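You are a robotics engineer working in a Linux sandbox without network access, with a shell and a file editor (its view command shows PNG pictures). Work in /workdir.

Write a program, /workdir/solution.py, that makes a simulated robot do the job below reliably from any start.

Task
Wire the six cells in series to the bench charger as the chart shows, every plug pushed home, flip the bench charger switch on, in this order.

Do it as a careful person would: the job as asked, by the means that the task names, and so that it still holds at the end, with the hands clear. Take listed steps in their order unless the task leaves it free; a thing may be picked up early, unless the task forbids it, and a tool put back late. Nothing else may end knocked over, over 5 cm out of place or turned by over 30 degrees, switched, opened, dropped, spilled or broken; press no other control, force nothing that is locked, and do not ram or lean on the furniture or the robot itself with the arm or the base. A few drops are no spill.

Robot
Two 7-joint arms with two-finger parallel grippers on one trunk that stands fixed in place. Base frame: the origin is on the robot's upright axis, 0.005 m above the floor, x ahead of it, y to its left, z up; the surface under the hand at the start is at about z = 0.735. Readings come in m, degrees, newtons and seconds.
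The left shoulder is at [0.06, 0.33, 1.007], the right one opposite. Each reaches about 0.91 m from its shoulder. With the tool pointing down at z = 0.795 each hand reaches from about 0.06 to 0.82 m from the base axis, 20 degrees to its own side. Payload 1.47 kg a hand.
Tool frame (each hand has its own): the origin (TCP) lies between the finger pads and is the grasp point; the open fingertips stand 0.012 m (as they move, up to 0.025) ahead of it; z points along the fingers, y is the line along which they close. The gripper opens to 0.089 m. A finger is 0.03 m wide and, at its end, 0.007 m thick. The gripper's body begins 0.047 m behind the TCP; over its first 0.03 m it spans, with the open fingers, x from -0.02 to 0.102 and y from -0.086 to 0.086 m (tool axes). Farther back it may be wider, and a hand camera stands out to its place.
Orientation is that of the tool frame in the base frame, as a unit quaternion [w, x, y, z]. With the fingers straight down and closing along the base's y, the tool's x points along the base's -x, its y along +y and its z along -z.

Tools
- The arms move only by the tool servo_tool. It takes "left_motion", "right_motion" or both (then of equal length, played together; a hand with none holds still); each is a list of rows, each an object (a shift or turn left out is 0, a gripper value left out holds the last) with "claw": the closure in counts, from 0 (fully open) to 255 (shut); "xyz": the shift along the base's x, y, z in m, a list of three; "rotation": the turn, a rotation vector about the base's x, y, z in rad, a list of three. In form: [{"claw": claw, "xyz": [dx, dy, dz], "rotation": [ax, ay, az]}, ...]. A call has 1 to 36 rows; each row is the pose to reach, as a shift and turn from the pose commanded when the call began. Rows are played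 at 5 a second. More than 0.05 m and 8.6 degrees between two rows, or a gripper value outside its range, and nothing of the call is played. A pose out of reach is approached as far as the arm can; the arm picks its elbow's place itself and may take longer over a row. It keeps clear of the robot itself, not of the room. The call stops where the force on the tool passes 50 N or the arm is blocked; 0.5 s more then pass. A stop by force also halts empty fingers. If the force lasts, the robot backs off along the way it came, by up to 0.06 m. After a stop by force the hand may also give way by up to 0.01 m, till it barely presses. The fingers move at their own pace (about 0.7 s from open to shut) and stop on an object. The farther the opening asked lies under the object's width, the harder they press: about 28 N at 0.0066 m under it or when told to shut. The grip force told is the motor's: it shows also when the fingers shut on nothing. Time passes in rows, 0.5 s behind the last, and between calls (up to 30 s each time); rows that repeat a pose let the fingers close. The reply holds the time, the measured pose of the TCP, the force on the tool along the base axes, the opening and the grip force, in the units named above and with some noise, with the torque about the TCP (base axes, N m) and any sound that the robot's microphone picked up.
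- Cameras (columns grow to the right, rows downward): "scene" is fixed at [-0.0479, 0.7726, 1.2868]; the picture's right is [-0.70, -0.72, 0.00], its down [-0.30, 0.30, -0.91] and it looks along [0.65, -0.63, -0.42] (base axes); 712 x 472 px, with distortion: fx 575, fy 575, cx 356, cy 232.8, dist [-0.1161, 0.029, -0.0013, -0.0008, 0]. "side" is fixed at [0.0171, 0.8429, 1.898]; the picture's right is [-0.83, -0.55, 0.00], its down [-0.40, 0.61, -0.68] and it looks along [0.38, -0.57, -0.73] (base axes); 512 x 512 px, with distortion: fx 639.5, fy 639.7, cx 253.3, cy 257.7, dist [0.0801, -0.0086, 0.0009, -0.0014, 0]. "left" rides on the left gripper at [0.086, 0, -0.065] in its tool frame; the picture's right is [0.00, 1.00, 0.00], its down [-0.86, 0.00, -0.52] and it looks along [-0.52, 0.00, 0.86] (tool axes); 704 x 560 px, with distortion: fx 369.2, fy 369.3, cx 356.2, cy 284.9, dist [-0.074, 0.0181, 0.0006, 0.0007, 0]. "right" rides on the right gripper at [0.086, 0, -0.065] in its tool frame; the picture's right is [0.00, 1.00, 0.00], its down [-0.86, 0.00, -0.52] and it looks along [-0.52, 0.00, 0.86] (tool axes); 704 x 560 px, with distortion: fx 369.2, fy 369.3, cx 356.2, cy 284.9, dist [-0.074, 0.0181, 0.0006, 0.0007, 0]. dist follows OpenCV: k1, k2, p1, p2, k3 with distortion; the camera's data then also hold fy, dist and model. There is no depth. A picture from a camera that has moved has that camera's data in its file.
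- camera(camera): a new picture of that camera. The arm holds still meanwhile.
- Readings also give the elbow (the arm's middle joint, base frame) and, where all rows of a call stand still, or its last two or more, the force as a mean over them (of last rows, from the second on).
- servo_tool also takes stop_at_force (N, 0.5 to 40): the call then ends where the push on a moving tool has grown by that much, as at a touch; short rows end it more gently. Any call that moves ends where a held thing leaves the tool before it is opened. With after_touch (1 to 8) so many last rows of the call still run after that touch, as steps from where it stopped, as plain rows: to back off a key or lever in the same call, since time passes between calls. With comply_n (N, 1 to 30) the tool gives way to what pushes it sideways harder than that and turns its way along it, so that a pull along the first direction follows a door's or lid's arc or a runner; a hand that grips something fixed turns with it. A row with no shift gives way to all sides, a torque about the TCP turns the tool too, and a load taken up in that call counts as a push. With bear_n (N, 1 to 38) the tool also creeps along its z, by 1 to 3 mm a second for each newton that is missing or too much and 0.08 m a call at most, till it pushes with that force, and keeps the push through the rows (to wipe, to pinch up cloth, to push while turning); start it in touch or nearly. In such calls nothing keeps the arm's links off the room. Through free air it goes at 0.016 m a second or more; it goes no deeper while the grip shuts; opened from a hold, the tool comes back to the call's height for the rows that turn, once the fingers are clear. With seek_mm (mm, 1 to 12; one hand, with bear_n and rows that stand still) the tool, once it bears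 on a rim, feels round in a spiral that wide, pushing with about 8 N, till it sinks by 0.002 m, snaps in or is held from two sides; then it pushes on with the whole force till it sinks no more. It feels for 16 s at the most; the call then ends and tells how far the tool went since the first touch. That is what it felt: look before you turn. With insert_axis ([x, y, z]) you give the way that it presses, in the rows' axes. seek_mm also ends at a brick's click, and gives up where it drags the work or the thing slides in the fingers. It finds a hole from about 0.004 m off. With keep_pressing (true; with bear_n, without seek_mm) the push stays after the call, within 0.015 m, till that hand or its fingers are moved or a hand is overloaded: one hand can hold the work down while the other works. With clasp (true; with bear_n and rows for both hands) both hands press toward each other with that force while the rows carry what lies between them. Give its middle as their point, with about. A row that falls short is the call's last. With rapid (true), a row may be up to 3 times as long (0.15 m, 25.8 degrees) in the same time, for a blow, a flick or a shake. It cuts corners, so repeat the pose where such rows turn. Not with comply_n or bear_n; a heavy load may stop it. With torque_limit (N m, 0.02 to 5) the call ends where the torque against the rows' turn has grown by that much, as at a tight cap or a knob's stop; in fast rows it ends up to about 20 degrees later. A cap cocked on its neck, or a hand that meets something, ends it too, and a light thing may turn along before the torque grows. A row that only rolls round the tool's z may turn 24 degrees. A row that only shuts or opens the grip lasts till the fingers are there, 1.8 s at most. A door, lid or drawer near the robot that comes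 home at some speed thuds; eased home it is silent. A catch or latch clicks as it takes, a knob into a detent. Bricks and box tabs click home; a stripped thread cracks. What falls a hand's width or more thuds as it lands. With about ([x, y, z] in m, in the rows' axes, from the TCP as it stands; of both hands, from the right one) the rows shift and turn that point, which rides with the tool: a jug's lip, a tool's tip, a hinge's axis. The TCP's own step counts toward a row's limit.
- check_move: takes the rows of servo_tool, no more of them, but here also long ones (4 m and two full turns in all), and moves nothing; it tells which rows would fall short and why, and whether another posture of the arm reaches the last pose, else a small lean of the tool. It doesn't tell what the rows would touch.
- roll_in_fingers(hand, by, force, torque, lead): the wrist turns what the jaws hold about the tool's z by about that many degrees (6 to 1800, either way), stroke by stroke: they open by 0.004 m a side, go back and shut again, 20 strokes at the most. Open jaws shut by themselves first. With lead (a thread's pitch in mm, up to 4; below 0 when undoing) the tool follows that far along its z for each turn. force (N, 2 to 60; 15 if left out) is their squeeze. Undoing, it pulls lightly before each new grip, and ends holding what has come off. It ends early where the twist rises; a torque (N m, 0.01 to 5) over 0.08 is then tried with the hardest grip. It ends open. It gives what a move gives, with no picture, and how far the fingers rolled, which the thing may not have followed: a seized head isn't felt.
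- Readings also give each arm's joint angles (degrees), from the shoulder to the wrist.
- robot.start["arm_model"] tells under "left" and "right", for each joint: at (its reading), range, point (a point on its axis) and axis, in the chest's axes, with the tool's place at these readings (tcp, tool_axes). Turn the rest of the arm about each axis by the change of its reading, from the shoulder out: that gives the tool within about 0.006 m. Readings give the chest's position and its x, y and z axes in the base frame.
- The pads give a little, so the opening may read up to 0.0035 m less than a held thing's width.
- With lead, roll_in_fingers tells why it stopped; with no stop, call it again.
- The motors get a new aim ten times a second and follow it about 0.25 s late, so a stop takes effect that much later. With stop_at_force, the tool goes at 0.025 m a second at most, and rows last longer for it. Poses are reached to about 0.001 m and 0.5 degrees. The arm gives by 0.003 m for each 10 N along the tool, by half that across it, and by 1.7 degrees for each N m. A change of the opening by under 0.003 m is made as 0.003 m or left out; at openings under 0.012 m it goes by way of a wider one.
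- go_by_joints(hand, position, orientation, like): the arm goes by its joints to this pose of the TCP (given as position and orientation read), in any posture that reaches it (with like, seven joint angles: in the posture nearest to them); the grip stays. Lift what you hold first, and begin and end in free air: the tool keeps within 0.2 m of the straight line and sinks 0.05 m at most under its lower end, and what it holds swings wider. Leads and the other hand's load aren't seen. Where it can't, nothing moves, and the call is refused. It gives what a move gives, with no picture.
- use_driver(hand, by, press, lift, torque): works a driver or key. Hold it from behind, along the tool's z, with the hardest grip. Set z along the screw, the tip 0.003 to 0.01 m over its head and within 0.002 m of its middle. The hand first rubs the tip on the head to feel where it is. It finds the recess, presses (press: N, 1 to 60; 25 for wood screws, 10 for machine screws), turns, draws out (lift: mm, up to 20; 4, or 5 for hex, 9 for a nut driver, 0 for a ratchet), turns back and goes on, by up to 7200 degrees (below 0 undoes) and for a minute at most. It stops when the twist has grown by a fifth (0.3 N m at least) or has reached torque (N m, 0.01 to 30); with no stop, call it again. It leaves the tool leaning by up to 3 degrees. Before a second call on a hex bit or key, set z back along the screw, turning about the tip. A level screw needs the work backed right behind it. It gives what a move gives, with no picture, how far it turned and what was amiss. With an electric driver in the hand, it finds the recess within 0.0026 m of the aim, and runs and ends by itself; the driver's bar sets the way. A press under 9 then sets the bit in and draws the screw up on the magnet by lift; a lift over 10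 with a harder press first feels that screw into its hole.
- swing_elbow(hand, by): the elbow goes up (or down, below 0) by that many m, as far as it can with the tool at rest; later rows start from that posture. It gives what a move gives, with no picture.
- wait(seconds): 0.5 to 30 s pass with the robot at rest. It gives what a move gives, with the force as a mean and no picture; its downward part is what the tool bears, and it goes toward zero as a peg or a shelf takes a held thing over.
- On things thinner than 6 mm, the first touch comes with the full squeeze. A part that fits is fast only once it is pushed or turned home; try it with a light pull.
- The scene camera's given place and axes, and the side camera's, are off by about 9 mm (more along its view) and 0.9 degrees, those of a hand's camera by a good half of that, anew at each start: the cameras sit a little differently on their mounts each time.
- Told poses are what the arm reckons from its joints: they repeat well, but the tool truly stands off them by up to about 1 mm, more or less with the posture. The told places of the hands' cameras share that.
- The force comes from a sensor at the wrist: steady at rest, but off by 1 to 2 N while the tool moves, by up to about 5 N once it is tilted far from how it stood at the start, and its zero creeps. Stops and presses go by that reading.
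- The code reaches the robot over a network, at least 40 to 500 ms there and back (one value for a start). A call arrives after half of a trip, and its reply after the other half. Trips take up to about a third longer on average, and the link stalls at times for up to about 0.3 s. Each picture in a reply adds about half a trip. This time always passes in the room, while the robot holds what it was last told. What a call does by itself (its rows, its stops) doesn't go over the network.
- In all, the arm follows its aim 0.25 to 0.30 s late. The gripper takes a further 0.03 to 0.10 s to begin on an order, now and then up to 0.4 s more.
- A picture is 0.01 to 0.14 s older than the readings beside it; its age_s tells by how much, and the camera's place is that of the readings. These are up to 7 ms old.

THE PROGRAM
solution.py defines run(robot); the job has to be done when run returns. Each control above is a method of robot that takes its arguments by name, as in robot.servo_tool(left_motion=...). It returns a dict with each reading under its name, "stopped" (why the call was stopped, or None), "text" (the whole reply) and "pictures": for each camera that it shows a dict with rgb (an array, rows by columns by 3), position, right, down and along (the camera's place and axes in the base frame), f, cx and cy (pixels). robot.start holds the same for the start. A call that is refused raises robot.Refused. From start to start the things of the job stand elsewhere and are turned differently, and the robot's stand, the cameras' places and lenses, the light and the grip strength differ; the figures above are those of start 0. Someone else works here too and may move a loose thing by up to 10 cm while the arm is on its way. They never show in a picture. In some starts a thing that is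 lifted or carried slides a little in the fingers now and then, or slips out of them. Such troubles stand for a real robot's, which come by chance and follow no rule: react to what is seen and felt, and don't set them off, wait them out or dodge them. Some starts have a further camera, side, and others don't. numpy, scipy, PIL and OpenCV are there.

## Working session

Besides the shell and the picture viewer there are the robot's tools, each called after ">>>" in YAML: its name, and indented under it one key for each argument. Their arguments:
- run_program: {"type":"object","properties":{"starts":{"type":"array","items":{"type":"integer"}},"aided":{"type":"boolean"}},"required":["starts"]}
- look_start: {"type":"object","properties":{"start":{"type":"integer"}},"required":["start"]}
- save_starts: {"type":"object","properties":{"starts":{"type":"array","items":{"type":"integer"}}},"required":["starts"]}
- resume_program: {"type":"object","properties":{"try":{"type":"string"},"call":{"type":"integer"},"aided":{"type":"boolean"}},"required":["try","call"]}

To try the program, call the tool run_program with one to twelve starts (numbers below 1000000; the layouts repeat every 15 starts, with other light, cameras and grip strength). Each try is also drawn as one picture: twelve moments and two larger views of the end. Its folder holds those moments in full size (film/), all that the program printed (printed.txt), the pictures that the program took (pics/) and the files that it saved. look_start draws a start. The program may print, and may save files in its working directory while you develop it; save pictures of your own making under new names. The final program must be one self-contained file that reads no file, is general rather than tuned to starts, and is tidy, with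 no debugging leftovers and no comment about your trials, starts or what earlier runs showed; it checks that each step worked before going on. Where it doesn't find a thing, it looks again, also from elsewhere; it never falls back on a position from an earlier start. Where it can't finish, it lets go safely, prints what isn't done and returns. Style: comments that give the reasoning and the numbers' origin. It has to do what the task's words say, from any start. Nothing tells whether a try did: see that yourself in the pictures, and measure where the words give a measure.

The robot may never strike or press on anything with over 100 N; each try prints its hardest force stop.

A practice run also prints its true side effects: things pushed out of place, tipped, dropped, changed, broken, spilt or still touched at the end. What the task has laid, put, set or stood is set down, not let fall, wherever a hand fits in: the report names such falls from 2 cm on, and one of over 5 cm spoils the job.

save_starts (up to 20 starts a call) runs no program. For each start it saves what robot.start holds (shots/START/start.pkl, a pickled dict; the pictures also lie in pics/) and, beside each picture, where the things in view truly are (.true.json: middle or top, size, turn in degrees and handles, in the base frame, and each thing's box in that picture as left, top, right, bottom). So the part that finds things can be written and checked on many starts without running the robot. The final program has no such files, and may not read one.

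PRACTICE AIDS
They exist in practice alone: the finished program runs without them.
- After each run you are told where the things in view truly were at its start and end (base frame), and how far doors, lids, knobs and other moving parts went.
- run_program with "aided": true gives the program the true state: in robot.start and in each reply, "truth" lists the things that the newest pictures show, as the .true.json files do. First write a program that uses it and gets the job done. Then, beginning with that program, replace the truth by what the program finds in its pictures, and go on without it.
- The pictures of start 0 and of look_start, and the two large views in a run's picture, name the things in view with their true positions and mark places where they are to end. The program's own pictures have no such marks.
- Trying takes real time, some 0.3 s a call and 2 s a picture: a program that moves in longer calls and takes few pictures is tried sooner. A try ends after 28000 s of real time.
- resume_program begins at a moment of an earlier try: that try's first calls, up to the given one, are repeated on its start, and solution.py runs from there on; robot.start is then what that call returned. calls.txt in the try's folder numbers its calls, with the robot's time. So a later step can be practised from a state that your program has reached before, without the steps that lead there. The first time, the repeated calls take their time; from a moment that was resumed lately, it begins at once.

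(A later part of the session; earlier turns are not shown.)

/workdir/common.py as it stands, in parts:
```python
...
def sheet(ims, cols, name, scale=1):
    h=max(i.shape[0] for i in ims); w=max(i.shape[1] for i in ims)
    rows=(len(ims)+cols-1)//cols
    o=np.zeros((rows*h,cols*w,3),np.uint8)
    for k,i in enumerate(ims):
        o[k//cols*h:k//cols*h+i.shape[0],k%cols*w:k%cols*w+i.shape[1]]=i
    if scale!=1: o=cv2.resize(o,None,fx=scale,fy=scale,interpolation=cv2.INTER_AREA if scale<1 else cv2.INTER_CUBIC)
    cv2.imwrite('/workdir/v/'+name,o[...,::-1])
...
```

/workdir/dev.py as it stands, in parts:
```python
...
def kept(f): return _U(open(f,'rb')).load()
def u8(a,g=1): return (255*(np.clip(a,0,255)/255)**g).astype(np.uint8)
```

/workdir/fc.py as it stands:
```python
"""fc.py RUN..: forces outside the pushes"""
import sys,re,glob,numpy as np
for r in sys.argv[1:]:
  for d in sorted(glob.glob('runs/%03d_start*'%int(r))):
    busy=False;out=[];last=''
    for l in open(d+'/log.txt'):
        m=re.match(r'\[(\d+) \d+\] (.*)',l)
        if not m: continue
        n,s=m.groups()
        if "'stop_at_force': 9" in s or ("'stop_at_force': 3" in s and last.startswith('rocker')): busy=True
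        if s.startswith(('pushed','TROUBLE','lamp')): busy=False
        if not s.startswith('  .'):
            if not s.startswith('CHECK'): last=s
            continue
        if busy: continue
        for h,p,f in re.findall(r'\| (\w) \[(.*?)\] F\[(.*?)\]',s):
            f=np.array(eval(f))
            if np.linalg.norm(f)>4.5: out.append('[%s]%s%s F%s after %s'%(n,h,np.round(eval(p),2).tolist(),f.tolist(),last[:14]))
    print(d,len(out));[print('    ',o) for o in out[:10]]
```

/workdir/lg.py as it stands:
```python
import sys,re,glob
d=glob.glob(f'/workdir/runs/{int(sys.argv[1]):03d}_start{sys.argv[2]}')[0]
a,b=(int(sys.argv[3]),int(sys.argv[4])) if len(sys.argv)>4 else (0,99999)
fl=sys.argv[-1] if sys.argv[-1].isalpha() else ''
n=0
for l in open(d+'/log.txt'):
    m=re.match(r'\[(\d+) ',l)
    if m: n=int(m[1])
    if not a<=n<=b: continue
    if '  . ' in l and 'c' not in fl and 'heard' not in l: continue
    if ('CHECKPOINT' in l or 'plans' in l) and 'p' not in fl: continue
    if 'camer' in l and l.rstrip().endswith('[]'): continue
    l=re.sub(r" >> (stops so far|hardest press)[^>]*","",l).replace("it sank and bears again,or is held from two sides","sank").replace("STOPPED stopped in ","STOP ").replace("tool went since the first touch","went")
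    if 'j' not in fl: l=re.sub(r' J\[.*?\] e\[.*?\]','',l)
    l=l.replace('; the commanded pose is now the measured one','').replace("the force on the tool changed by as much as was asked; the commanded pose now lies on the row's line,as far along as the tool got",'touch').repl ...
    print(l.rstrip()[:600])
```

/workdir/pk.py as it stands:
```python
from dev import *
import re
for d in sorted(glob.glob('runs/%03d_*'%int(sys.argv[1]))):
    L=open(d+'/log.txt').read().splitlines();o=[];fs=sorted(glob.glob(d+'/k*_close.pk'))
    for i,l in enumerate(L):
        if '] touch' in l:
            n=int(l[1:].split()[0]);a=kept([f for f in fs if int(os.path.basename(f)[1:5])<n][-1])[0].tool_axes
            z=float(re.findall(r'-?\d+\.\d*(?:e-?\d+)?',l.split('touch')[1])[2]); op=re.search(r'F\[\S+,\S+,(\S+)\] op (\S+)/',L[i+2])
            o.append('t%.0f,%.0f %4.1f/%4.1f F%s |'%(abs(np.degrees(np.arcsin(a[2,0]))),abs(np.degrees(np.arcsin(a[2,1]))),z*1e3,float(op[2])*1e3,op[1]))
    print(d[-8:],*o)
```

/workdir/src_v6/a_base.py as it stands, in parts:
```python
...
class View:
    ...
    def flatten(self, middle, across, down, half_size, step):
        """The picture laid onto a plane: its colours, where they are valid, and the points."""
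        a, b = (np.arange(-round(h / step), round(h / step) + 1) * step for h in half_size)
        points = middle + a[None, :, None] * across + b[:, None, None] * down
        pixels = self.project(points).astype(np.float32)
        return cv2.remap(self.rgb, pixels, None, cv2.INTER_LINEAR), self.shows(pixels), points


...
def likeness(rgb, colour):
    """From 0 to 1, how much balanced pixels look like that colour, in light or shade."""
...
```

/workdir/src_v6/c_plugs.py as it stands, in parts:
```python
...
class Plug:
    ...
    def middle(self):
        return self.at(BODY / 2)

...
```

>>> run_program:
  starts: [137,122,17,32,62]

```text
start 137: the program ran to its end; ended at 107 s after 73 calls; force stops 0; side effects: st red b is still touched; picture: runs/042_start137/film.png
truly, at the start (base frame, m): blue lead middle [0.64, 0.281, 0.734]; blue plug middle [0.556, 0.286, 0.737], turned -79.0 degrees; blue plug middle [0.563, 0.245, 0.737], turned -79.0 degrees; blue lead middle [0.568, 0.355, 0.734]; blue plug middle [0.497, 0.4, 0.737], turned -108.0 degrees; blue plug middle [0.484, 0.36, 0.737], turned -108.0 degrees; blue lead middle [0.742, 0.384, 0.734]; blue plug middle [0.693, 0.434, 0.737], turned -126.0 degrees; blue plug middle [0.669, 0.4, 0.737], turned -126.0 degrees; blue lead middle [0.811, 0.221, 0.734]; blue plug middle [0.747, 0.277, 0.737], turned -116.0 degrees; blue plug middle [0.728, 0.239, 0.737], turned -116.0 degrees; blue lead middle [0.856, 0.378, 0.734]; blue plug middle [0.772, 0.372, 0.737], turned -71.0 degrees; blue plug middle [0.785, 0.332, 0.737], turned -72.0 degrees; red lead middle [0.669, -0.264, 0.734]
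truly, at the end (base frame, m): blue lead middle [0.64, 0.281, 0.734]; blue plug middle [0.556, 0.286, 0.737], turned -79.0 degrees; blue plug middle [0.563, 0.245, 0.737], turned -79.0 degrees; blue lead middle [0.568, 0.355, 0.734]; blue plug middle [0.497, 0.4, 0.737], turned -108.0 degrees; blue plug middle [0.484, 0.36, 0.737], turned -108.0 degrees; blue lead middle [0.742, 0.384, 0.734]; blue plug middle [0.693, 0.434, 0.737], turned -126.0 degrees; blue plug middle [0.669, 0.4, 0.737], turned -126.0 degrees; blue lead middle [0.811, 0.221, 0.734]; blue plug middle [0.747, 0.277, 0.737], turned -116.0 degrees; blue plug middle [0.728, 0.239, 0.737], turned -116.0 degrees; blue lead middle [0.856, 0.378, 0.734]; blue plug middle [0.772, 0.372, 0.737], turned -71.0 degrees; blue plug middle [0.785, 0.332, 0.737], turned -72.0 degrees; red lead middle [0.614, -0.32, 0.936]
calls 73 sim 107.4 real 143

start 122: the program ran to its end; ended at 142 s after 93 calls; force stops 0; side effects: st red b is still touched; picture: runs/042_start122/film.png
truly, at the start (base frame, m): blue lead middle [0.64, 0.281, 0.746]; blue plug middle [0.556, 0.286, 0.749], turned -79.0 degrees; blue plug middle [0.563, 0.245, 0.749], turned -79.0 degrees; blue lead middle [0.568, 0.355, 0.746]; blue plug middle [0.497, 0.4, 0.749], turned -108.0 degrees; blue plug middle [0.484, 0.36, 0.749], turned -108.0 degrees; blue lead middle [0.742, 0.384, 0.746]; blue plug middle [0.693, 0.434, 0.749], turned -126.0 degrees; blue plug middle [0.669, 0.4, 0.749], turned -126.0 degrees; blue lead middle [0.811, 0.221, 0.746]; blue plug middle [0.747, 0.277, 0.749], turned -116.0 degrees; blue plug middle [0.728, 0.239, 0.749], turned -116.0 degrees; blue lead middle [0.856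, 0.378, 0.746]; blue plug middle [0.772, 0.372, 0.749], turned -71.0 degrees; blue plug middle [0.785, 0.332, 0.749], turned -72.0 degrees; red lead middle [0.669, -0.264, 0.745]
truly, at the end (base frame, m): blue lead middle [0.64, 0.281, 0.746]; blue plug middle [0.556, 0.286, 0.749], turned -79.0 degrees; blue plug middle [0.563, 0.245, 0.749], turned -79.0 degrees; blue lead middle [0.568, 0.355, 0.746]; blue plug middle [0.497, 0.4, 0.749], turned -108.0 degrees; blue plug middle [0.484, 0.36, 0.749], turned -108.0 degrees; blue lead middle [0.742, 0.384, 0.746]; blue plug middle [0.693, 0.434, 0.749], turned -126.0 degrees; blue plug middle [0.669, 0.4, 0.749], turned -126.0 degrees; blue lead middle [0.811, 0.221, 0.746]; blue plug middle [0.747, 0.277, 0.749], turned -116.0 degrees; blue plug middle [0.728, 0.239, 0.749], turned -116.0 degrees; blue lead middle [0.856, 0.378, 0.746]; blue plug middle [0.772, 0.372, 0.749], turned -71.0 degrees; blue plug middle [0.785, 0.332, 0.749], turned -72.0 degrees; red lead middle [0.456, -0.298, 1.035]
calls 93 sim 141.8 real 186

start 17: the program ran to its end; ended at 110 s after 68 calls; force stops 0; side effects: st red b is still touched; picture: runs/042_start17/film.png
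truly, at the start (base frame, m): blue lead middle [0.64, 0.281, 0.751]; blue plug middle [0.556, 0.286, 0.754], turned -79.0 degrees; blue plug middle [0.563, 0.245, 0.754], turned -79.0 degrees; blue lead middle [0.568, 0.355, 0.751]; blue plug middle [0.497, 0.4, 0.754], turned -108.0 degrees; blue plug middle [0.484, 0.36, 0.754], turned -108.0 degrees; blue lead middle [0.742, 0.384, 0.751]; blue plug middle [0.693, 0.434, 0.754], turned -126.0 degrees; blue plug middle [0.669, 0.4, 0.754], turned -126.0 degrees; blue lead middle [0.811, 0.221, 0.751]; blue plug middle [0.747, 0.277, 0.754], turned -116.0 degrees; blue plug middle [0.728, 0.239, 0.754], turned -116.0 degrees; blue lead middle [0.856, 0.378, 0.751]; blue plug middle [0.772, 0.372, 0.754], turned -71.0 degrees; blue plug middle [0.785, 0.332, 0.754], turned -72.0 degrees; red lead middle [0.669, -0.264, 0.75]
truly, at the end (base frame, m): blue lead middle [0.64, 0.281, 0.751]; blue plug middle [0.556, 0.286, 0.754], turned -79.0 degrees; blue plug middle [0.563, 0.245, 0.754], turned -79.0 degrees; blue lead middle [0.568, 0.355, 0.751]; blue plug middle [0.497, 0.4, 0.754], turned -108.0 degrees; blue plug middle [0.484, 0.36, 0.754], turned -108.0 degrees; blue lead middle [0.742, 0.384, 0.751]; blue plug middle [0.693, 0.434, 0.754], turned -126.0 degrees; blue plug middle [0.669, 0.4, 0.754], turned -126.0 degrees; blue lead middle [0.811, 0.221, 0.751]; blue plug middle [0.747, 0.277, 0.754], turned -116.0 degrees; blue plug middle [0.728, 0.239, 0.754], turned -116.0 degrees; blue lead middle [0.856, 0.378, 0.751]; blue plug middle [0.772, 0.372, 0.754], turned -71.0 degrees; blue plug middle [0.785, 0.332, 0.754], turned -72.0 degrees; red lead middle [0.465, -0.303, 1.039]
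calls 68 sim 110.0 real 144

start 32: the program ran to its end; ended at 112 s after 67 calls; force stops 0; side effects: st red b is still touched; picture: runs/042_start32/film.png
truly, at the start (base frame, m): blue lead middle [0.64, 0.281, 0.736]; blue plug middle [0.556, 0.286, 0.739], turned -79.0 degrees; blue plug middle [0.563, 0.245, 0.739], turned -79.0 degrees; blue lead middle [0.568, 0.355, 0.736]; blue plug middle [0.497, 0.4, 0.739], turned -108.0 degrees; blue plug middle [0.484, 0.36, 0.739], turned -108.0 degrees; blue lead middle [0.742, 0.384, 0.736]; blue plug middle [0.693, 0.434, 0.739], turned -126.0 degrees; blue plug middle [0.669, 0.4, 0.739], turned -126.0 degrees; blue lead middle [0.811, 0.221, 0.736]; blue plug middle [0.747, 0.277, 0.739], turned -116.0 degrees; blue plug middle [0.728, 0.239, 0.739], turned -116.0 degrees; blue lead middle [0.856, 0.378, 0.736]; blue plug middle [0.772, 0.372, 0.739], turned -71.0 degrees; blue plug middle [0.785, 0.332, 0.739], turned -72.0 degrees; red lead middle [0.669, -0.264, 0.736]
truly, at the end (base frame, m): blue lead middle [0.64, 0.281, 0.736]; blue plug middle [0.556, 0.286, 0.739], turned -79.0 degrees; blue plug middle [0.563, 0.245, 0.739], turned -79.0 degrees; blue lead middle [0.568, 0.355, 0.736]; blue plug middle [0.497, 0.4, 0.739], turned -108.0 degrees; blue plug middle [0.484, 0.36, 0.739], turned -108.0 degrees; blue lead middle [0.742, 0.384, 0.736]; blue plug middle [0.693, 0.434, 0.739], turned -126.0 degrees; blue plug middle [0.669, 0.4, 0.739], turned -126.0 degrees; blue lead middle [0.811, 0.221, 0.736]; blue plug middle [0.747, 0.277, 0.739], turned -116.0 degrees; blue plug middle [0.728, 0.239, 0.739], turned -116.0 degrees; blue lead middle [0.856,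 0.378, 0.736]; blue plug middle [0.772, 0.372, 0.739], turned -71.0 degrees; blue plug middle [0.785, 0.332, 0.739], turned -72.0 degrees; red lead middle [0.455, -0.3, 1.026]
calls 67 sim 112.3 real 138

start 62: the program ran to its end; ended at 106 s after 69 calls; force stops 0; side effects: st red b is still touched; picture: runs/042_start62/film.png
truly, at the start (base frame, m): blue lead middle [0.64, 0.281, 0.734]; blue plug middle [0.556, 0.286, 0.737], turned -79.0 degrees; blue plug middle [0.563, 0.245, 0.737], turned -79.0 degrees; blue lead middle [0.568, 0.355, 0.734]; blue plug middle [0.497, 0.4, 0.737], turned -108.0 degrees; blue plug middle [0.484, 0.36, 0.737], turned -108.0 degrees; blue lead middle [0.742, 0.384, 0.734]; blue plug middle [0.693, 0.434, 0.737], turned -126.0 degrees; blue plug middle [0.669, 0.4, 0.737], turned -126.0 degrees; blue lead middle [0.811, 0.221, 0.734]; blue plug middle [0.747, 0.277, 0.737], turned -116.0 degrees; blue plug middle [0.728, 0.239, 0.737], turned -116.0 degrees; blue lead middle [0.856, 0.378, 0.734]; blue plug middle [0.772, 0.372, 0.737], turned -71.0 degrees; blue plug middle [0.785, 0.332, 0.737], turned -72.0 degrees; red lead middle [0.669, -0.264, 0.733]
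truly, at the end (base frame, m): blue lead middle [0.64, 0.281, 0.734]; blue plug middle [0.556, 0.286, 0.737], turned -79.0 degrees; blue plug middle [0.563, 0.245, 0.737], turned -79.0 degrees; blue lead middle [0.568, 0.355, 0.734]; blue plug middle [0.497, 0.4, 0.737], turned -108.0 degrees; blue plug middle [0.484, 0.36, 0.737], turned -108.0 degrees; blue lead middle [0.742, 0.384, 0.734]; blue plug middle [0.693, 0.434, 0.737], turned -126.0 degrees; blue plug middle [0.669, 0.4, 0.737], turned -126.0 degrees; blue lead middle [0.811, 0.221, 0.734]; blue plug middle [0.747, 0.277, 0.737], turned -116.0 degrees; blue plug middle [0.728, 0.239, 0.737], turned -116.0 degrees; blue lead middle [0.856, 0.378, 0.734]; blue plug middle [0.772, 0.372, 0.737], turned -71.0 degrees; blue plug middle [0.785, 0.332, 0.737], turned -72.0 degrees; red lead middle [0.462, -0.302, 1.02]
calls 69 sim 106.1 real 139
```

```bash
cd /workdir && python pk.py 42; python fc.py 42
```

```text
start122 t0,8  2.1/10.5 F0.0 | t0,8  2.0/10.5 F-0.1 | t0,8 -1.7/11.9 F-0.2 |
start137 t0,8  2.0/10.5 F0.0 | t0,8 -1.4/12.0 F-0.1 |
_start17 t0,8  2.9/10.4 F-0.1 | t0,0 -0.3/12.0 F0.1 |
_start32 t0,8  2.3/10.3 F0.0 | t0,8 -1.3/12.0 F0.0 |
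_start62 t0,8  2.8/10.9 F0.4 | t0,0 -0.4/11.9 F0.3 |
runs/042_start122 0
runs/042_start137 0
runs/042_start17 0
runs/042_start32 0
runs/042_start62 0
```

View /workdir/runs/042_start137/film.png

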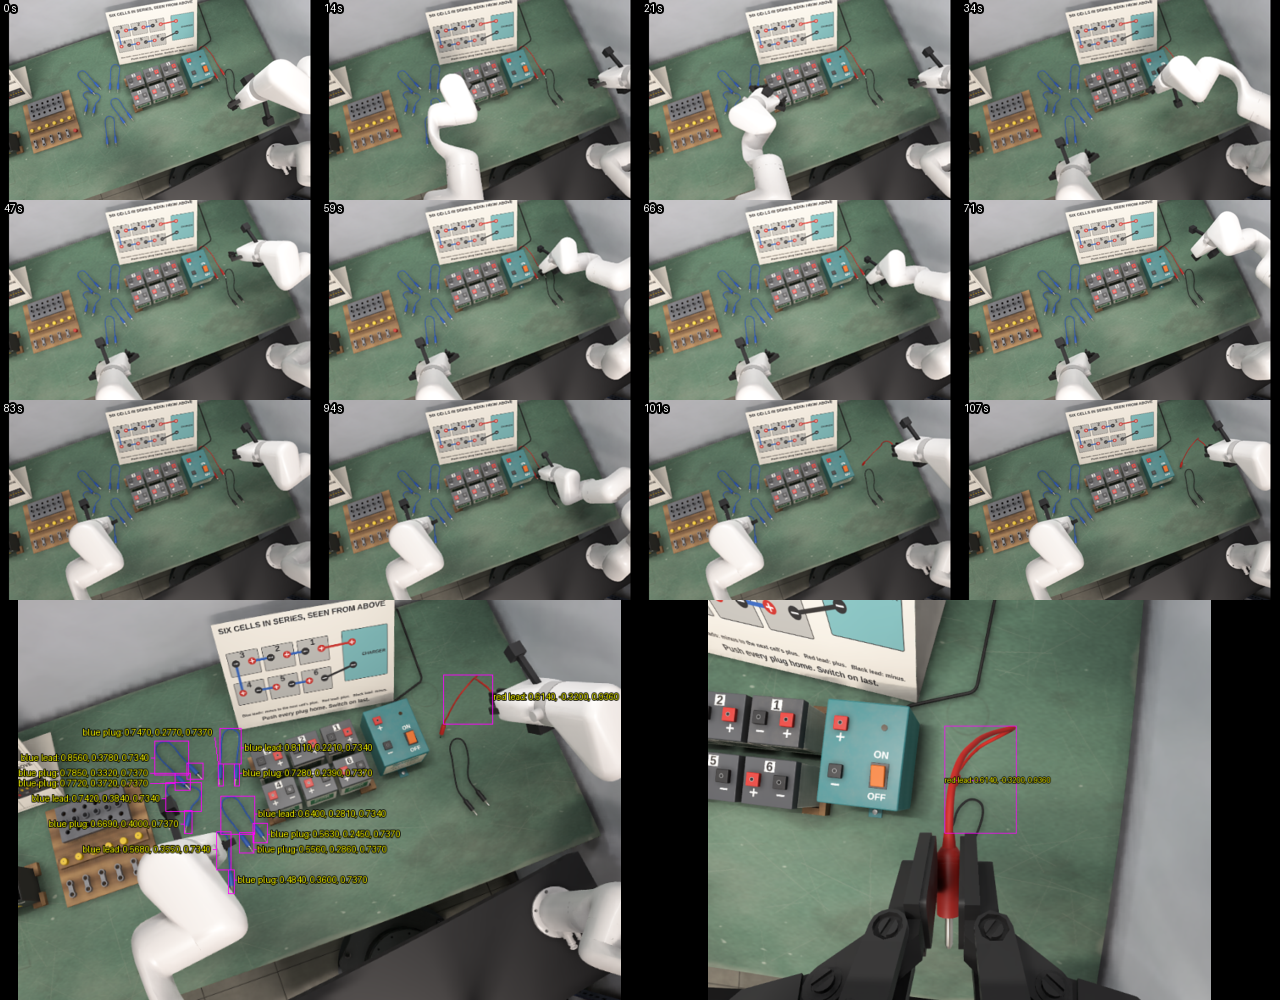

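```bash
cd /workdir && python lg.py 42 137 40 50 c | cut -c1-200; python lg.py 42 137 66 80 c | cut -c1-200; python lg.py 42 122 42 48 c | cut -c1-200
```

```text
[40 57]   . servo  2s | R [0.5604,-0.2932,0.7621] F[-0.3,-0.3,-0.1] op 0.0189/0
[41 58]   . servo  2s | R [0.561,-0.2923,0.7623] F[-0.2,-0.2,0.0] op 0.0105/28
[42 59]   . servo  2s | R [0.561,-0.2923,0.7623] F[-0.1,-0.3,-0.1] op 0.0191/0
[43 61]   . servo  2s | R [0.5599,-0.2935,0.7894] F[-0.1,-0.2,-0.2] op 0.0191/0
[44 63]   . servo  2s | R [0.4972,-0.2968,0.7919] F[-0.2,0.2,0.0] op 0.0000/21
[45 66]   . servo {'stop_at_force': 4} 3s | R [0.497,-0.2967,0.7611] F[-0.2,-0.1,0.1] op 0.0000/21
[46 68]   . servo {'stop_at_force': 4} 7s | R [0.5348,-0.2946,0.7623] F[-0.3,-0.1,-0.1] op 0.0000/21 STOP row 10 (right hand): touch
[47 71]   . servo  3s | R [0.561,-0.3006,0.9511] F[-0.1,-0.3,-0.5] op 0.0000/21
[47 71] TROUBLE the fingers got no good hold of the red plug
[66 101]   . servo  12s | R [0.5073,-0.2903,1.15] F[0.1,-0.5,-0.6] op 0.0120/28 STOP row 18 (right hand): the arm was blocked (forearm on something outside) >> the right forearm leant on something,up 
[67 103]   . servo  5s | R [0.5298,-0.2988,1.0853] F[0.1,0.0,-0.4] op 0.0120/28>> stops so far: 1
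[67 103] TROUBLE a move of the right hand fell short (stopped in row 18 (right hand): the arm was blocked (forearm on something outside))
[71 105]   . wait {'seconds': 0.5} 2s | R [0.5298,-0.2988,1.0856] F[0.1,-0.1,-0.4] op 0.0120/28 | L [0.4991,0.3404,1.0999] F[-0.8,0.4,-0.1] op 0.0403/0>> stops so far: 1
[72 106]   . servo  2s | L [0.5,0.3402,1.0999] F[-0.7,0.3,-0.3] op 0.0403/0>> stops so far: 1
[73 107]   . go_by  1s | L [0.5,0.3402,1.0998] F[-0.7,0.3,-0.3] op 0.0403/0>> stops so far: 1
[42 61]   . servo  1s | R [0.5613,-0.2931,0.7748] F[0.1,0.0,0.0] op 0.0190/0
[43 63]   . servo  2s | R [0.561,-0.2935,0.8017] F[-0.2,-0.1,-0.3] op 0.0190/0
[44 65]   . servo  2s | R [0.4983,-0.2949,0.8028] F[0.5,-0.2,-0.1] op 0.0000/22
[45 67]   . servo {'stop_at_force': 4} 3s | R [0.4983,-0.2951,0.7732] F[0.1,-0.1,-0.1] op 0.0000/22
[46 70]   . servo {'stop_at_force': 4} 10s | R [0.5439,-0.2943,0.7745] F[-0.4,-0.4,2.4] op 0.0000/22 STOP row 11 (right hand): touch
[47 73]   . servo  4s | R [0.5632,-0.3008,0.9625] F[0.2,0.0,0.1] op 0.0000/22
[47 73] TROUBLE the fingers got no good hold of the red plug
```

```bash
cd /workdir && python lg.py 42 137 55 68 cj | cut -c1-330; for s in 122 32 17; do python lg.py 42 $s 0 200 cj | tail -2 | cut -c1-200; done; grep -l "leant\|blocked" runs/*/log.txt; cat kin.py | head -40; cat shots/2/pics/*scene*.true.json | head -c 600
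```

```text
[55 80]   . servo  2s | L [0.3796,0.3404,1.1002] F[-0.7,-0.2,0.3] op 0.0403/0 J[-2,-48,0,140,1,68,-2] e[-0.12,0.32,1.24]
[56 82]   . go_by  2s | L [0.4994,0.3401,1.0998] F[-0.2,0.0,0.1] op 0.0403/0 J[-2,-17,0,116,0,69,-2] e[0.02,0.33,1.3]
[57 83]   . go_by  1s | R [0.5499,-0.2791,1.0504] F[0.0,-0.2,-0.1] op 0.0399/0 J[4,-17,2,131,-4,38,10] e[0.02,-0.33,1.3]
[58 85]   . servo  2s | R [0.5498,-0.2791,1.0503] F[-0.1,-0.2,-0.1] op 0.0888/0 J[4,-17,2,131,-4,38,10] e[0.02,-0.33,1.3]
[60 89]   . servo  3s | R [0.5654,-0.2988,0.8237] F[0.1,-0.4,0.0] op 0.0185/0 J[3,18,-2,119,13,44,-8] e[0.2,-0.32,1.27]
[61 89] close [Plug([ 0.549  -0.2868  0.7378], [1. 0. 0.], 0.95)]
[62 91]   . servo  2s | R [0.5684,-0.2866,0.7744] F[0.1,-0.2,0.0] op 0.0185/0 J[13,22,-4,143,12,-14,-4] e[0.21,-0.3,1.26]
[63 94]   . servo {'stop_at_force': 4} 2s | R [0.5689,-0.2865,0.7601] F[0.0,-0.3,-0.1] op 0.0185/0 J[11,25,-3,142,12,-16,-3] e[0.23,-0.3,1.25] STOP row 10 (right hand): touch
[63 94] touch [ 0.0001  0.0003 -0.0014]
[64 95]   . servo  1s | R [0.5689,-0.2866,0.761] F[-0.1,-0.2,-0.1] op 0.0185/0 J[11,24,-3,142,12,-16,-3] e[0.23,-0.3,1.25]
[65 96]   . servo  2s | R [0.5689,-0.2866,0.7609] F[0.0,-0.3,-0.1] op 0.0120/28 J[11,24,-3,142,12,-16,-3] e[0.23,-0.3,1.25]
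[66 101]   . servo  12s | R [0.5073,-0.2903,1.15] F[0.1,-0.5,-0.6] op 0.0120/28 J[40,-31,-25,123,-25,58,22] e[-0.01,-0.42,1.28] STOP row 18 (right hand): the arm was blocked (forearm on something outside) >> the right forearm leant on something,up to 84 N>> stops so far: 1
[67 103]   . servo  5s | R [0.5298,-0.2988,1.0853] F[0.1,0.0,-0.4] op 0.0120/28 J[39,-27,-29,131,-25,45,22] e[0.0,-0.41,1.29]>> stops so far: 1
[67 103] TROUBLE a move of the right hand fell short (stopped in row 18 (right hand): the arm was blocked (forearm on something outside))
[92 137]   . servo  2s | R [0.5786,-0.2922,0.7716] F[0.0,-0.2,-0.2] op 0.0119/28 J[5,26,-3,117,16,37,-10] e[0.24,-0.32,1.25]
[93 142]   . servo  13s | R [0.4002,-0.301,1.2035] F[0.3,-0.3,-0.5] op 0.0119/28 J[4,-21,-4,99,7,102,2] e[0.0,-0.34,1.3]
[66 107]   . servo  2s | R [0.5827,-0.2916,0.7609] F[0.1,0.3,0.0] op 0.0120/26 J[5,28,-3,116,16,36,-9] e[0.24,-0.32,1.24]
[67 112]   . servo  13s | R [0.3996,-0.3014,1.1943] F[-0.1,0.6,-0.5] op 0.0120/26 J[4,-22,-4,101,7,100,4] e[0.0,-0.34,1.3]
[67 105]   . servo  2s | R [0.5882,-0.3019,0.7769] F[-0.2,-0.2,0.1] op 0.0120/28 J[4,22,-1,129,-1,14,4] e[0.22,-0.32,1.26]
[68 110]   . servo  13s | R [0.4002,-0.3038,1.2087] F[-0.1,-0.7,-0.6] op 0.0120/28 J[4,-33,1,111,-1,87,5] e[-0.06,-0.34,1.28]
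runs/011_start0/log.txt
runs/011_start13/log.txt
runs/011_start2/log.txt
runs/011_start7/log.txt
runs/031_start120/log.txt
runs/042_start137/log.txt
from lib0 import *
from common import load
M=load(0)['arm_model']
def chain(m,q):
    R=np.eye(3);t=np.zeros(3);P=[]
    for a,p,d in zip(m['axis'],m['point'],np.radians(np.array(q)-m['at'])):
        P.append(R@p+t+[0,0,1.007])
        r=cv2.Rodrigues(np.array(a)*d)[0]; t=t+R@(p-r@p); R=R@r
    return np.array(P)
def swivel(m,q):
    P=chain(m,q);a=P[5]-P[0];a/=np.linalg.norm(a);l=np.cross([0,0,1],a);l/=np.linalg.norm(l);u=np.cross(a,l);e=P[3]-P[0]
    return np.degrees(np.arctan2(e@l,e@u))
def iks(h,p,R,sw):
    m=M[h];sg=1 if h=='right' else -1
    d=np.array(p)-0.2*R[:,2]-m['point'][0]
    q=np.array([sg*np.degrees(np.arctan2(d[1],d[0])),10,0,110,0,40,180])
    for s in np.linspace(0,sw,4):
        def f(q):
            a,b=fk(m,q); return np.r_[(a-p)*1000,Rot.from_matrix(b@R.T).as_rotvec()*300,swivel(m,q)-s]
        r=least_squares(f,q);q=r.x
    return q,r.cost
def low(head,t): return Rz(head)@Ry(-t)@np.diag([-1.,1,-1])
if __name__=='__main__':
  for h,p,hs in [('right',(0.67,-0.09,0.865),(0,15,60)),('right',(0.58,-0.12,0.865),(0,15,60)),('right',(0.58,0.215,0.865),(10,25,70)),('right',(0.42,0.05,0.88),(10,30,80)),('right',(0.42,0.05,1.0),(10,30,80)),('right',(0.42,-0.02,0.95),(10,30,80)),
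               ('left',(0.67,0.215,0.865),(10,-30,-70)),('left',(0.56,0.2,0.865),(10,-30,-60)),('left',(0.58,-0.01,0.865),(0,-30,-65)),('left',(0.42,0.0,0.95),(-10,-65,-80))]:
    for a in hs:
        print(h,p,a,' | '.join('%d:%s%s'%(sw,np.round(q[3:]).astype(int),'!' if c>1 else '') for sw in (-20,0,20) for q,c in [iks(h,np.array(p),low(a,33),sw)]))
{"time_s": 0.0, "things": [{"name": "blue lead", "centre": [0.64, 0.281, 0.751], "corners": [[0.582, 0.291, 0.754], [0.59, 0.25, 0.754], [0.679, 0.269, 0.751], [0.679, 0.301, 0.751]], "top_z": 0.755, "box": [429, 217, 469, 258]}, {"name": "blue plug", "centre": [0.556, 0.286, 0.754], "size": [0.012, 0.012, 0.058], "yaw": -79.0, "tilt": 90, "foot_top_z": [0.748, 0.761], "box": [426, 197, 443, 218]}, {"name": "blue plug", "centre": [0.563, 0.245, 0.754], "size": [0.012, 0.012, 0.058], "yaw": -79.0, "tilt": 90, "foot_top_z": [0.748, 0.761], "box": [413, 209, 430, 229]}, {"name": "blue lead", "cen
```

```bash
cd /workdir && cat > wall.py <<'EOF'
from dev import *
ims=[];seen=set();W={}
for d in sorted(glob.glob('runs/040_*')+glob.glob('runs/021_*'),key=lambda d:int(d.split('start')[1])%15):
    L=int(d.split('start')[1])%15
    if L in seen: continue
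    seen.add(L)
    v,col,rig=kept(sorted(glob.glob(d+'/k*_bench.pk'))[0])
    rgb,valid,pts=v.flatten(np.array([0.6,-0.55,rig.bench]),-Y,-X,(0.3,0.35),0.002)
    mat=likeness(cv2.blur(rgb,(3,3)),'mat')>0.3
    P=[]
    for i in range(len(mat)):
        k=np.where(valid[i])[0]
        if len(k)<50: continue
        m=np.where(mat[i]&valid[i])[0]
        if len(m) and m[-1]<k[-1]-4 and valid[i,m[-1]+1:m[-1]+4].all(): P.append(pts[i,m[-1]])
    P=np.array(P);P=P[P[:,0]<0.8] if len(P) else P
    o=u8(rgb*valid[...,None]);cv2.putText(o,str(L),(5,20),0,0.7,(255,255,0),2);ims.append(o)
    if len(P)>20:
        f=least_squares(lambda c:(c[0]*P[:,0]+c[1]-P[:,1])*300,[0,-0.6],loss='cauchy').x;W[L]=f
        print(L,len(P),'slope %.1f y0 %.3f'%(np.degrees(np.arctan(f[0])),f[1]),'rig',rig.middle[:2],round(rig.yaw,1))
    else: print(L,'none')
pickle.dump(W,open('walls.pk','wb'))
sheet(ims,5,'a.png',0.7)
EOF
python wall.py; grep -h "leant" runs/011_*/log.txt | sed -E 's/STOPPED.*>> the/>> the/' | cut -c1-260 | head -12
```

```text
0 216 slope 0.3 y0 -0.566 rig [0.6266 0.0959] 0.0
1 211 slope -1.7 y0 -0.603 rig [0.6548 0.0368] -1.7
2 213 slope -6.1 y0 -0.533 rig [0.6463 0.0611] -6.3
3 196 slope -3.7 y0 -0.594 rig [0.6405 0.027 ] -3.6
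4 232 slope 1.8 y0 -0.664 rig [0.629  0.0162] 1.8
5 215 slope -0.8 y0 -0.532 rig [0.6214 0.1203] -0.9
6 220 slope 5.4 y0 -0.602 rig [0.6498 0.1217] 5.5
7 218 slope -2.2 y0 -0.639 rig [ 0.6379 -0.0028] -2.2
8 239 slope 5.0 y0 -0.659 rig [0.6752 0.0627] 5.1
9 236 slope 9.1 y0 -0.690 rig [0.6595 0.0842] 9.1
10 218 slope 3.4 y0 -0.532 rig [0.6438 0.1683] 3.4
11 206 slope -4.6 y0 -0.571 rig [0.6332 0.0389] -4.6
12 232 slope 6.4 y0 -0.704 rig [0.6558 0.0347] 6.5
13 200 slope -6.0 y0 -0.617 rig [ 0.6592 -0.0208] -6.0
14 214 slope -0.4 y0 -0.639 rig [0.5999 0.0173] -0.2
[95 160]   . servo  2s | R [0.4603,-0.1926,0.9959] F[-0.1,-2.9,-1.0] op 0.0208/0 J[62,-30,-32,144,-53,50,-103] e[0.03,-0.44,1.28] >> the right forearm leant on something,up to 40 N >> stops so far: 1
[99 161]   . wait {'seconds': 0.5} 1s | R [0.4604,-0.1929,0.9961] F[0.0,-2.5,-1.3] op 0.0208/0 J[62,-30,-32,144,-53,50,-103] e[0.03,-0.44,1.28] | L [0.6115,0.1185,0.9373] F[-0.4,0.0,0.6] op 0.0208/0 J[-8,12,25,118,49,31,94] e[0.17,0.32,1.28] >> the right forea
[100 163]   . servo  1s | R [0.4607,-0.1943,0.9969] F[0.1,-2.5,-1.6] op 0.0396/0 J[62,-30,-32,144,-53,50,-103] e[0.03,-0.44,1.28] >> the right forearm leant on something,up to 11 N >> stops so far: 1
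[101 165]   . servo  2s | R [0.4508,-0.1884,1.0078] F[0.6,-2.5,-1.0] op 0.0396/0 J[57,-30,-24,144,-48,52,-106] e[0.02,-0.43,1.28] >> the right forearm leant on something,up to 81 N >> hardest press of base,trunk or arm so far: 79 N >> stops so far: 2
```

View /workdir/v/a.png

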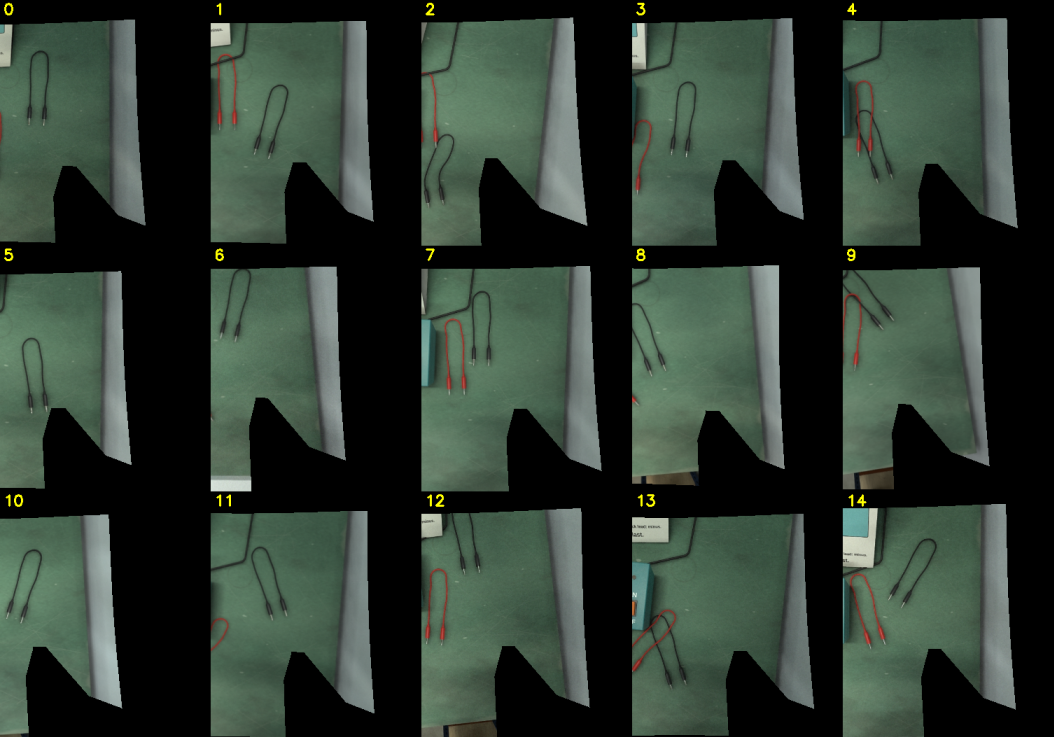

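```bash
cd /workdir && ls && wc -l src/*.py && cat src/d_arms.py
```

```text
build.py
common.py
dev.py
e1.py
e2.py
e3.py
e4.py
e5.py
e6.py
e7.py
e8.py
e9.py
ed.py
el2.py
elb.py
fc.py
fp.py
gp.py
grips.py
hv.py
kin.py
lg.py
lib0.py
mb.py
pics
pk.py
pushes.py
runs
shots
show.py
sm.py
solution.py
src
src_v1
src_v2
src_v3
src_v4
src_v5
src_v6
start0
sv.py
t1.py
t2.py
t3.py
t4.py
t5.py
t6.py
t7.py
t8.py
t9.py
tr_drop.py
tr_faults.py
tr_lean.py
tr_look.py
tr_one.py
tr_pick.py
tr_push.py
tr_str.py
tr_sw.py
tv.py
v
wall.py
walls.pk
  223 src/a_base.py
  164 src/b_rig.py
  223 src/c_plugs.py
  184 src/d_arms.py
  717 src/e_job.py
   55 src/z_dev.py
 1566 total
# -------------------------------------------------------------------- arms

FULL_OPENING = 0.089


class Arms:
    """Moves both arms to poses, each a pair of TCP and tool axes, and takes their pictures."""

    def __init__(self, robot):
        self.robot, self.reading = robot, robot.start
        self.sounds = []        # what the microphone picked up since this was last cleared
        self.strain = {hand: np.zeros(3) for hand in HANDS}     # the commanded place less the measured one
        self.model = robot.start["arm_model"]
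        self.chest = np.array(robot.start["chest position"])
        self.lenses = {hand: Lens() for hand in HANDS}
        for hand, lens in self.lenses.items():
            view = View(robot.start["pictures"][hand], lens, self.opening(hand))
            lens.told_place = (view.told_position - self.position(hand)) @ view.tool_axes

    def position(self, hand):
        return np.array(self.reading[f"{hand}_position"])

    def axes(self, hand):
        return Rotation.from_quat(np.roll(self.reading[f"{hand}_orientation"], -1)).as_matrix()

    def pose(self, hand):
        return self.position(hand), self.axes(hand)

    def force(self, hand):
        return np.array(self.reading[f"{hand}_force"])

    def opening(self, hand):
        return self.reading[f"{hand}_opening"]

    def holds_plug(self, hand):
        """A plug is 0.012 thick, and the opening may read up to 0.0035 less."""
        return 0.0085 < self.opening(hand) < 0.0135 and self.reading[f"{hand}_finger_force"] > 8

    def heard(self, sound):
        return any(sound in line for line in self.sounds)

    def shoulder(self, hand):
        return self.chest + self.model[hand]["point"][0]

    def call(self, tool, **arguments):
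        reply = getattr(self.robot, tool)(**arguments)
        self.sounds += [line for line in reply["text"].splitlines() if line.startswith("heard")]
        return reply

    def look(self, hand):
        return View(self.call("camera", camera=hand)["pictures"][hand], self.lenses[hand], self.opening(hand))

    def wait(self, seconds):
        self.reading = self.call("wait", seconds=seconds)

    def play(self, rows, **options):
        self.reading = self.call("servo_tool", **{f"{hand}_motion": rows[hand] for hand in rows}, **options)

    def grip(self, hand, opening):
        self.play({hand: [{"claw": claw(opening)}] * 2})

    def nudge(self, hand, shift, count, **options):
        """A shift of the commanded pose, in so many rows; for moves in touch with something."""
        commanded = self.position(hand) + self.strain[hand] + shift
        self.play({hand: [{"xyz": (shift * k / count).tolist()} for k in range(1, count + 1)]}, **options)
        # A stop sets the commanded pose to where the tool got.
        settled = self.reading["stopped"] or not shift.any()
        self.strain[hand] = np.zeros(3) if settled else commanded - self.position(hand)

    def ease(self, hand):
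        """The hand stays where it is, but presses no more."""
        if np.linalg.norm(self.strain[hand]) > 0.001:
            self.nudge(hand, -self.strain[hand], 3)

    def move(self, hand, position, axes=None, opening=None, pace=0.035):
        pose = (position, self.axes(hand) if axes is None else axes)
        self.follow({hand: [pose]}, {hand: opening}, pace)

    def place(self, hand, position, axes=None):
        """A slow, exact move: what the first one leaves over is made good."""
        for _ in range(3):
            self.move(hand, position, axes, pace=0.02)
            if np.linalg.norm(self.position(hand) - position) < 0.0006:
                break

    def follow(self, paths, openings=None, pace=0.035):
        """Hands go through their lists of poses together; hands that are held up go a little way back."""
        poses = self.travel(paths, openings or {}, pace)
        stopped = self.reading["stopped"]
        if not stopped and all(self.is_at(hand, *path[-1]) for hand, path in paths.items()):
            return
        if not (stopped and "left the tool" in stopped):
            gaps = sum(np.array([rows_between(pose, self.pose(hand), pace) for pose in poses[hand]]) for hand in poses)
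            self.travel({hand: poses[hand][gaps.argmin()::-1][1:4] or poses[hand][:1] for hand in poses}, {}, pace)
        raise Trouble(f"a move of the {' and '.join(paths)} hand fell short ({stopped or 'out of reach'})")

    def travel(self, paths, openings, pace):
        """Plays the paths at pace m a row at most, and returns each hand's poses row by row.

        The speed eases in and out, so that leads swing little and the arms
        are at rest when the call returns.
        """
        paths = {hand: [self.pose(hand), *path] for hand, path in paths.items()}
        legs = np.max([[max(rows_between(a, b, pace), 0.01) for a, b in itertools.pairwise(path)]
                       for path in paths.values()], axis=0)
        marks = np.r_[0, np.cumsum(legs)]
        speeds = np.convolve(np.ones(int(np.ceil(marks[-1]))), [0.35, 0.35, 0.22, 0.08, 0])
        stages = np.interp(np.cumsum(speeds) / speeds.sum() * marks[-1], marks, range(len(marks)))
        poses = {hand: [path[0]] + [between(path, stage) for stage in stages] for hand, path in paths.items()}
        for first in range(0, len(stages), 36):
            rows = {}
            for hand in paths:
                self.strain[hand] = np.zeros(3)
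                origin, *coming = poses[hand][first:first + 37]
                rows[hand] = [{"xyz": (position - origin[0]).tolist(), "rotation": rotvec(axes @ origin[1].T).tolist()}
                              for position, axes in coming]
                if openings.get(hand) is not None:
                    rows[hand][0]["claw"] = claw(openings[hand])
            self.play(rows)
            if self.reading["stopped"]:
                break
        return poses

    def is_at(self, hand, position, axes):
        return (np.linalg.norm(self.position(hand) - position) < 0.008
                and np.linalg.norm(rotvec(axes @ self.axes(hand).T)) < np.radians(5))

    def swing(self, hand, position, axes):
        """By the joints into the posture with the elbow up, which keeps it off the wall and the other arm."""
        try:
            self.reading = self.call("go_by_joints", hand=hand, position=[float(c) for c in position],
                                     orientation=np.roll(Rotation.from_matrix(axes).as_quat(), 1).tolist(),
                                     like=self.posture(hand, position, axes).tolist())
        except self.robot.Refused as refusal:
            raise Trouble(f"the {hand} arm could not swing: {refusal}") from refusal
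        if self.reading["stopped"] or not self.is_at(hand, position, axes):
            raise Trouble(f"the {hand} arm did not finish its swing")

    def posture(self, hand, position, axes):
        """Joint angles for a pose, with the upper arm and the forearm rolled as little as may be."""
        model = self.model[hand]

        def misfit(angles):
            turned, shifted = np.eye(3), self.chest
            for axis, point, change in zip(model["axis"], model["point"], angles - model["at"]):
                step = turn(axis, change)
                turned, shifted = turned @ step, shifted + turned @ (point - step @ point)
            return np.r_[(turned @ model["tcp"] + shifted - position) * 1000,
                         rotvec(turned @ np.transpose(model["tool_axes"]) @ axes.T) * 300,
                         angles[2] * 0.03, angles[4] * 0.01]

        low, high = np.transpose(model["range"])
        bearing = heading_of(position - 0.2 * axes[:, 2] - self.shoulder(hand)) * model["axis"][0][2]
        bend = max(60 - 1.3 * angle_between(axes[:, 2], -Z), 10)
        tries = [least_squares(misfit, [bearing, 10, 0, 110, 0, bend, roll], bounds=(low + 3, high - 3), max_nfev=60)
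                 for roll in (0, -120, 120)]
        return min(tries, key=lambda solution: solution.cost).x

    def stretch(self, hand, position, axes):
        """How far the wrist is from the shoulder; 0.64 is a straight arm.

        The wrist stands 0.247 behind the TCP and 0.076 off the tool's axis (arm model).
        """
        reach = position - 0.247 * axes[:, 2] - self.shoulder(hand)
        along = reach @ axes[:, 2]
        return np.hypot(along, np.linalg.norm(reach - along * axes[:, 2]) - 0.076)


def claw(opening):
    return int(round(255 * (1 - opening / FULL_OPENING)))


def rows_between(a, b, pace):
    """How many rows the way between two poses takes; a row may turn 8.6 degrees."""
    return max(np.linalg.norm(np.subtract(b[0], a[0])) / pace, np.degrees(np.linalg.norm(rotvec(b[1] @ a[1].T))) / 7.5)


def between(path, stage):
    """The pose at a fractional index of a list of poses."""
    k = min(int(stage), len(path) - 2)
    (a, a_axes), (b, b_axes), part = path[k], path[k + 1], stage - k
    return a + part * np.subtract(b, a), cv2.Rodrigues(part * rotvec(b_axes @ a_axes.T))[0] @ a_axes
```

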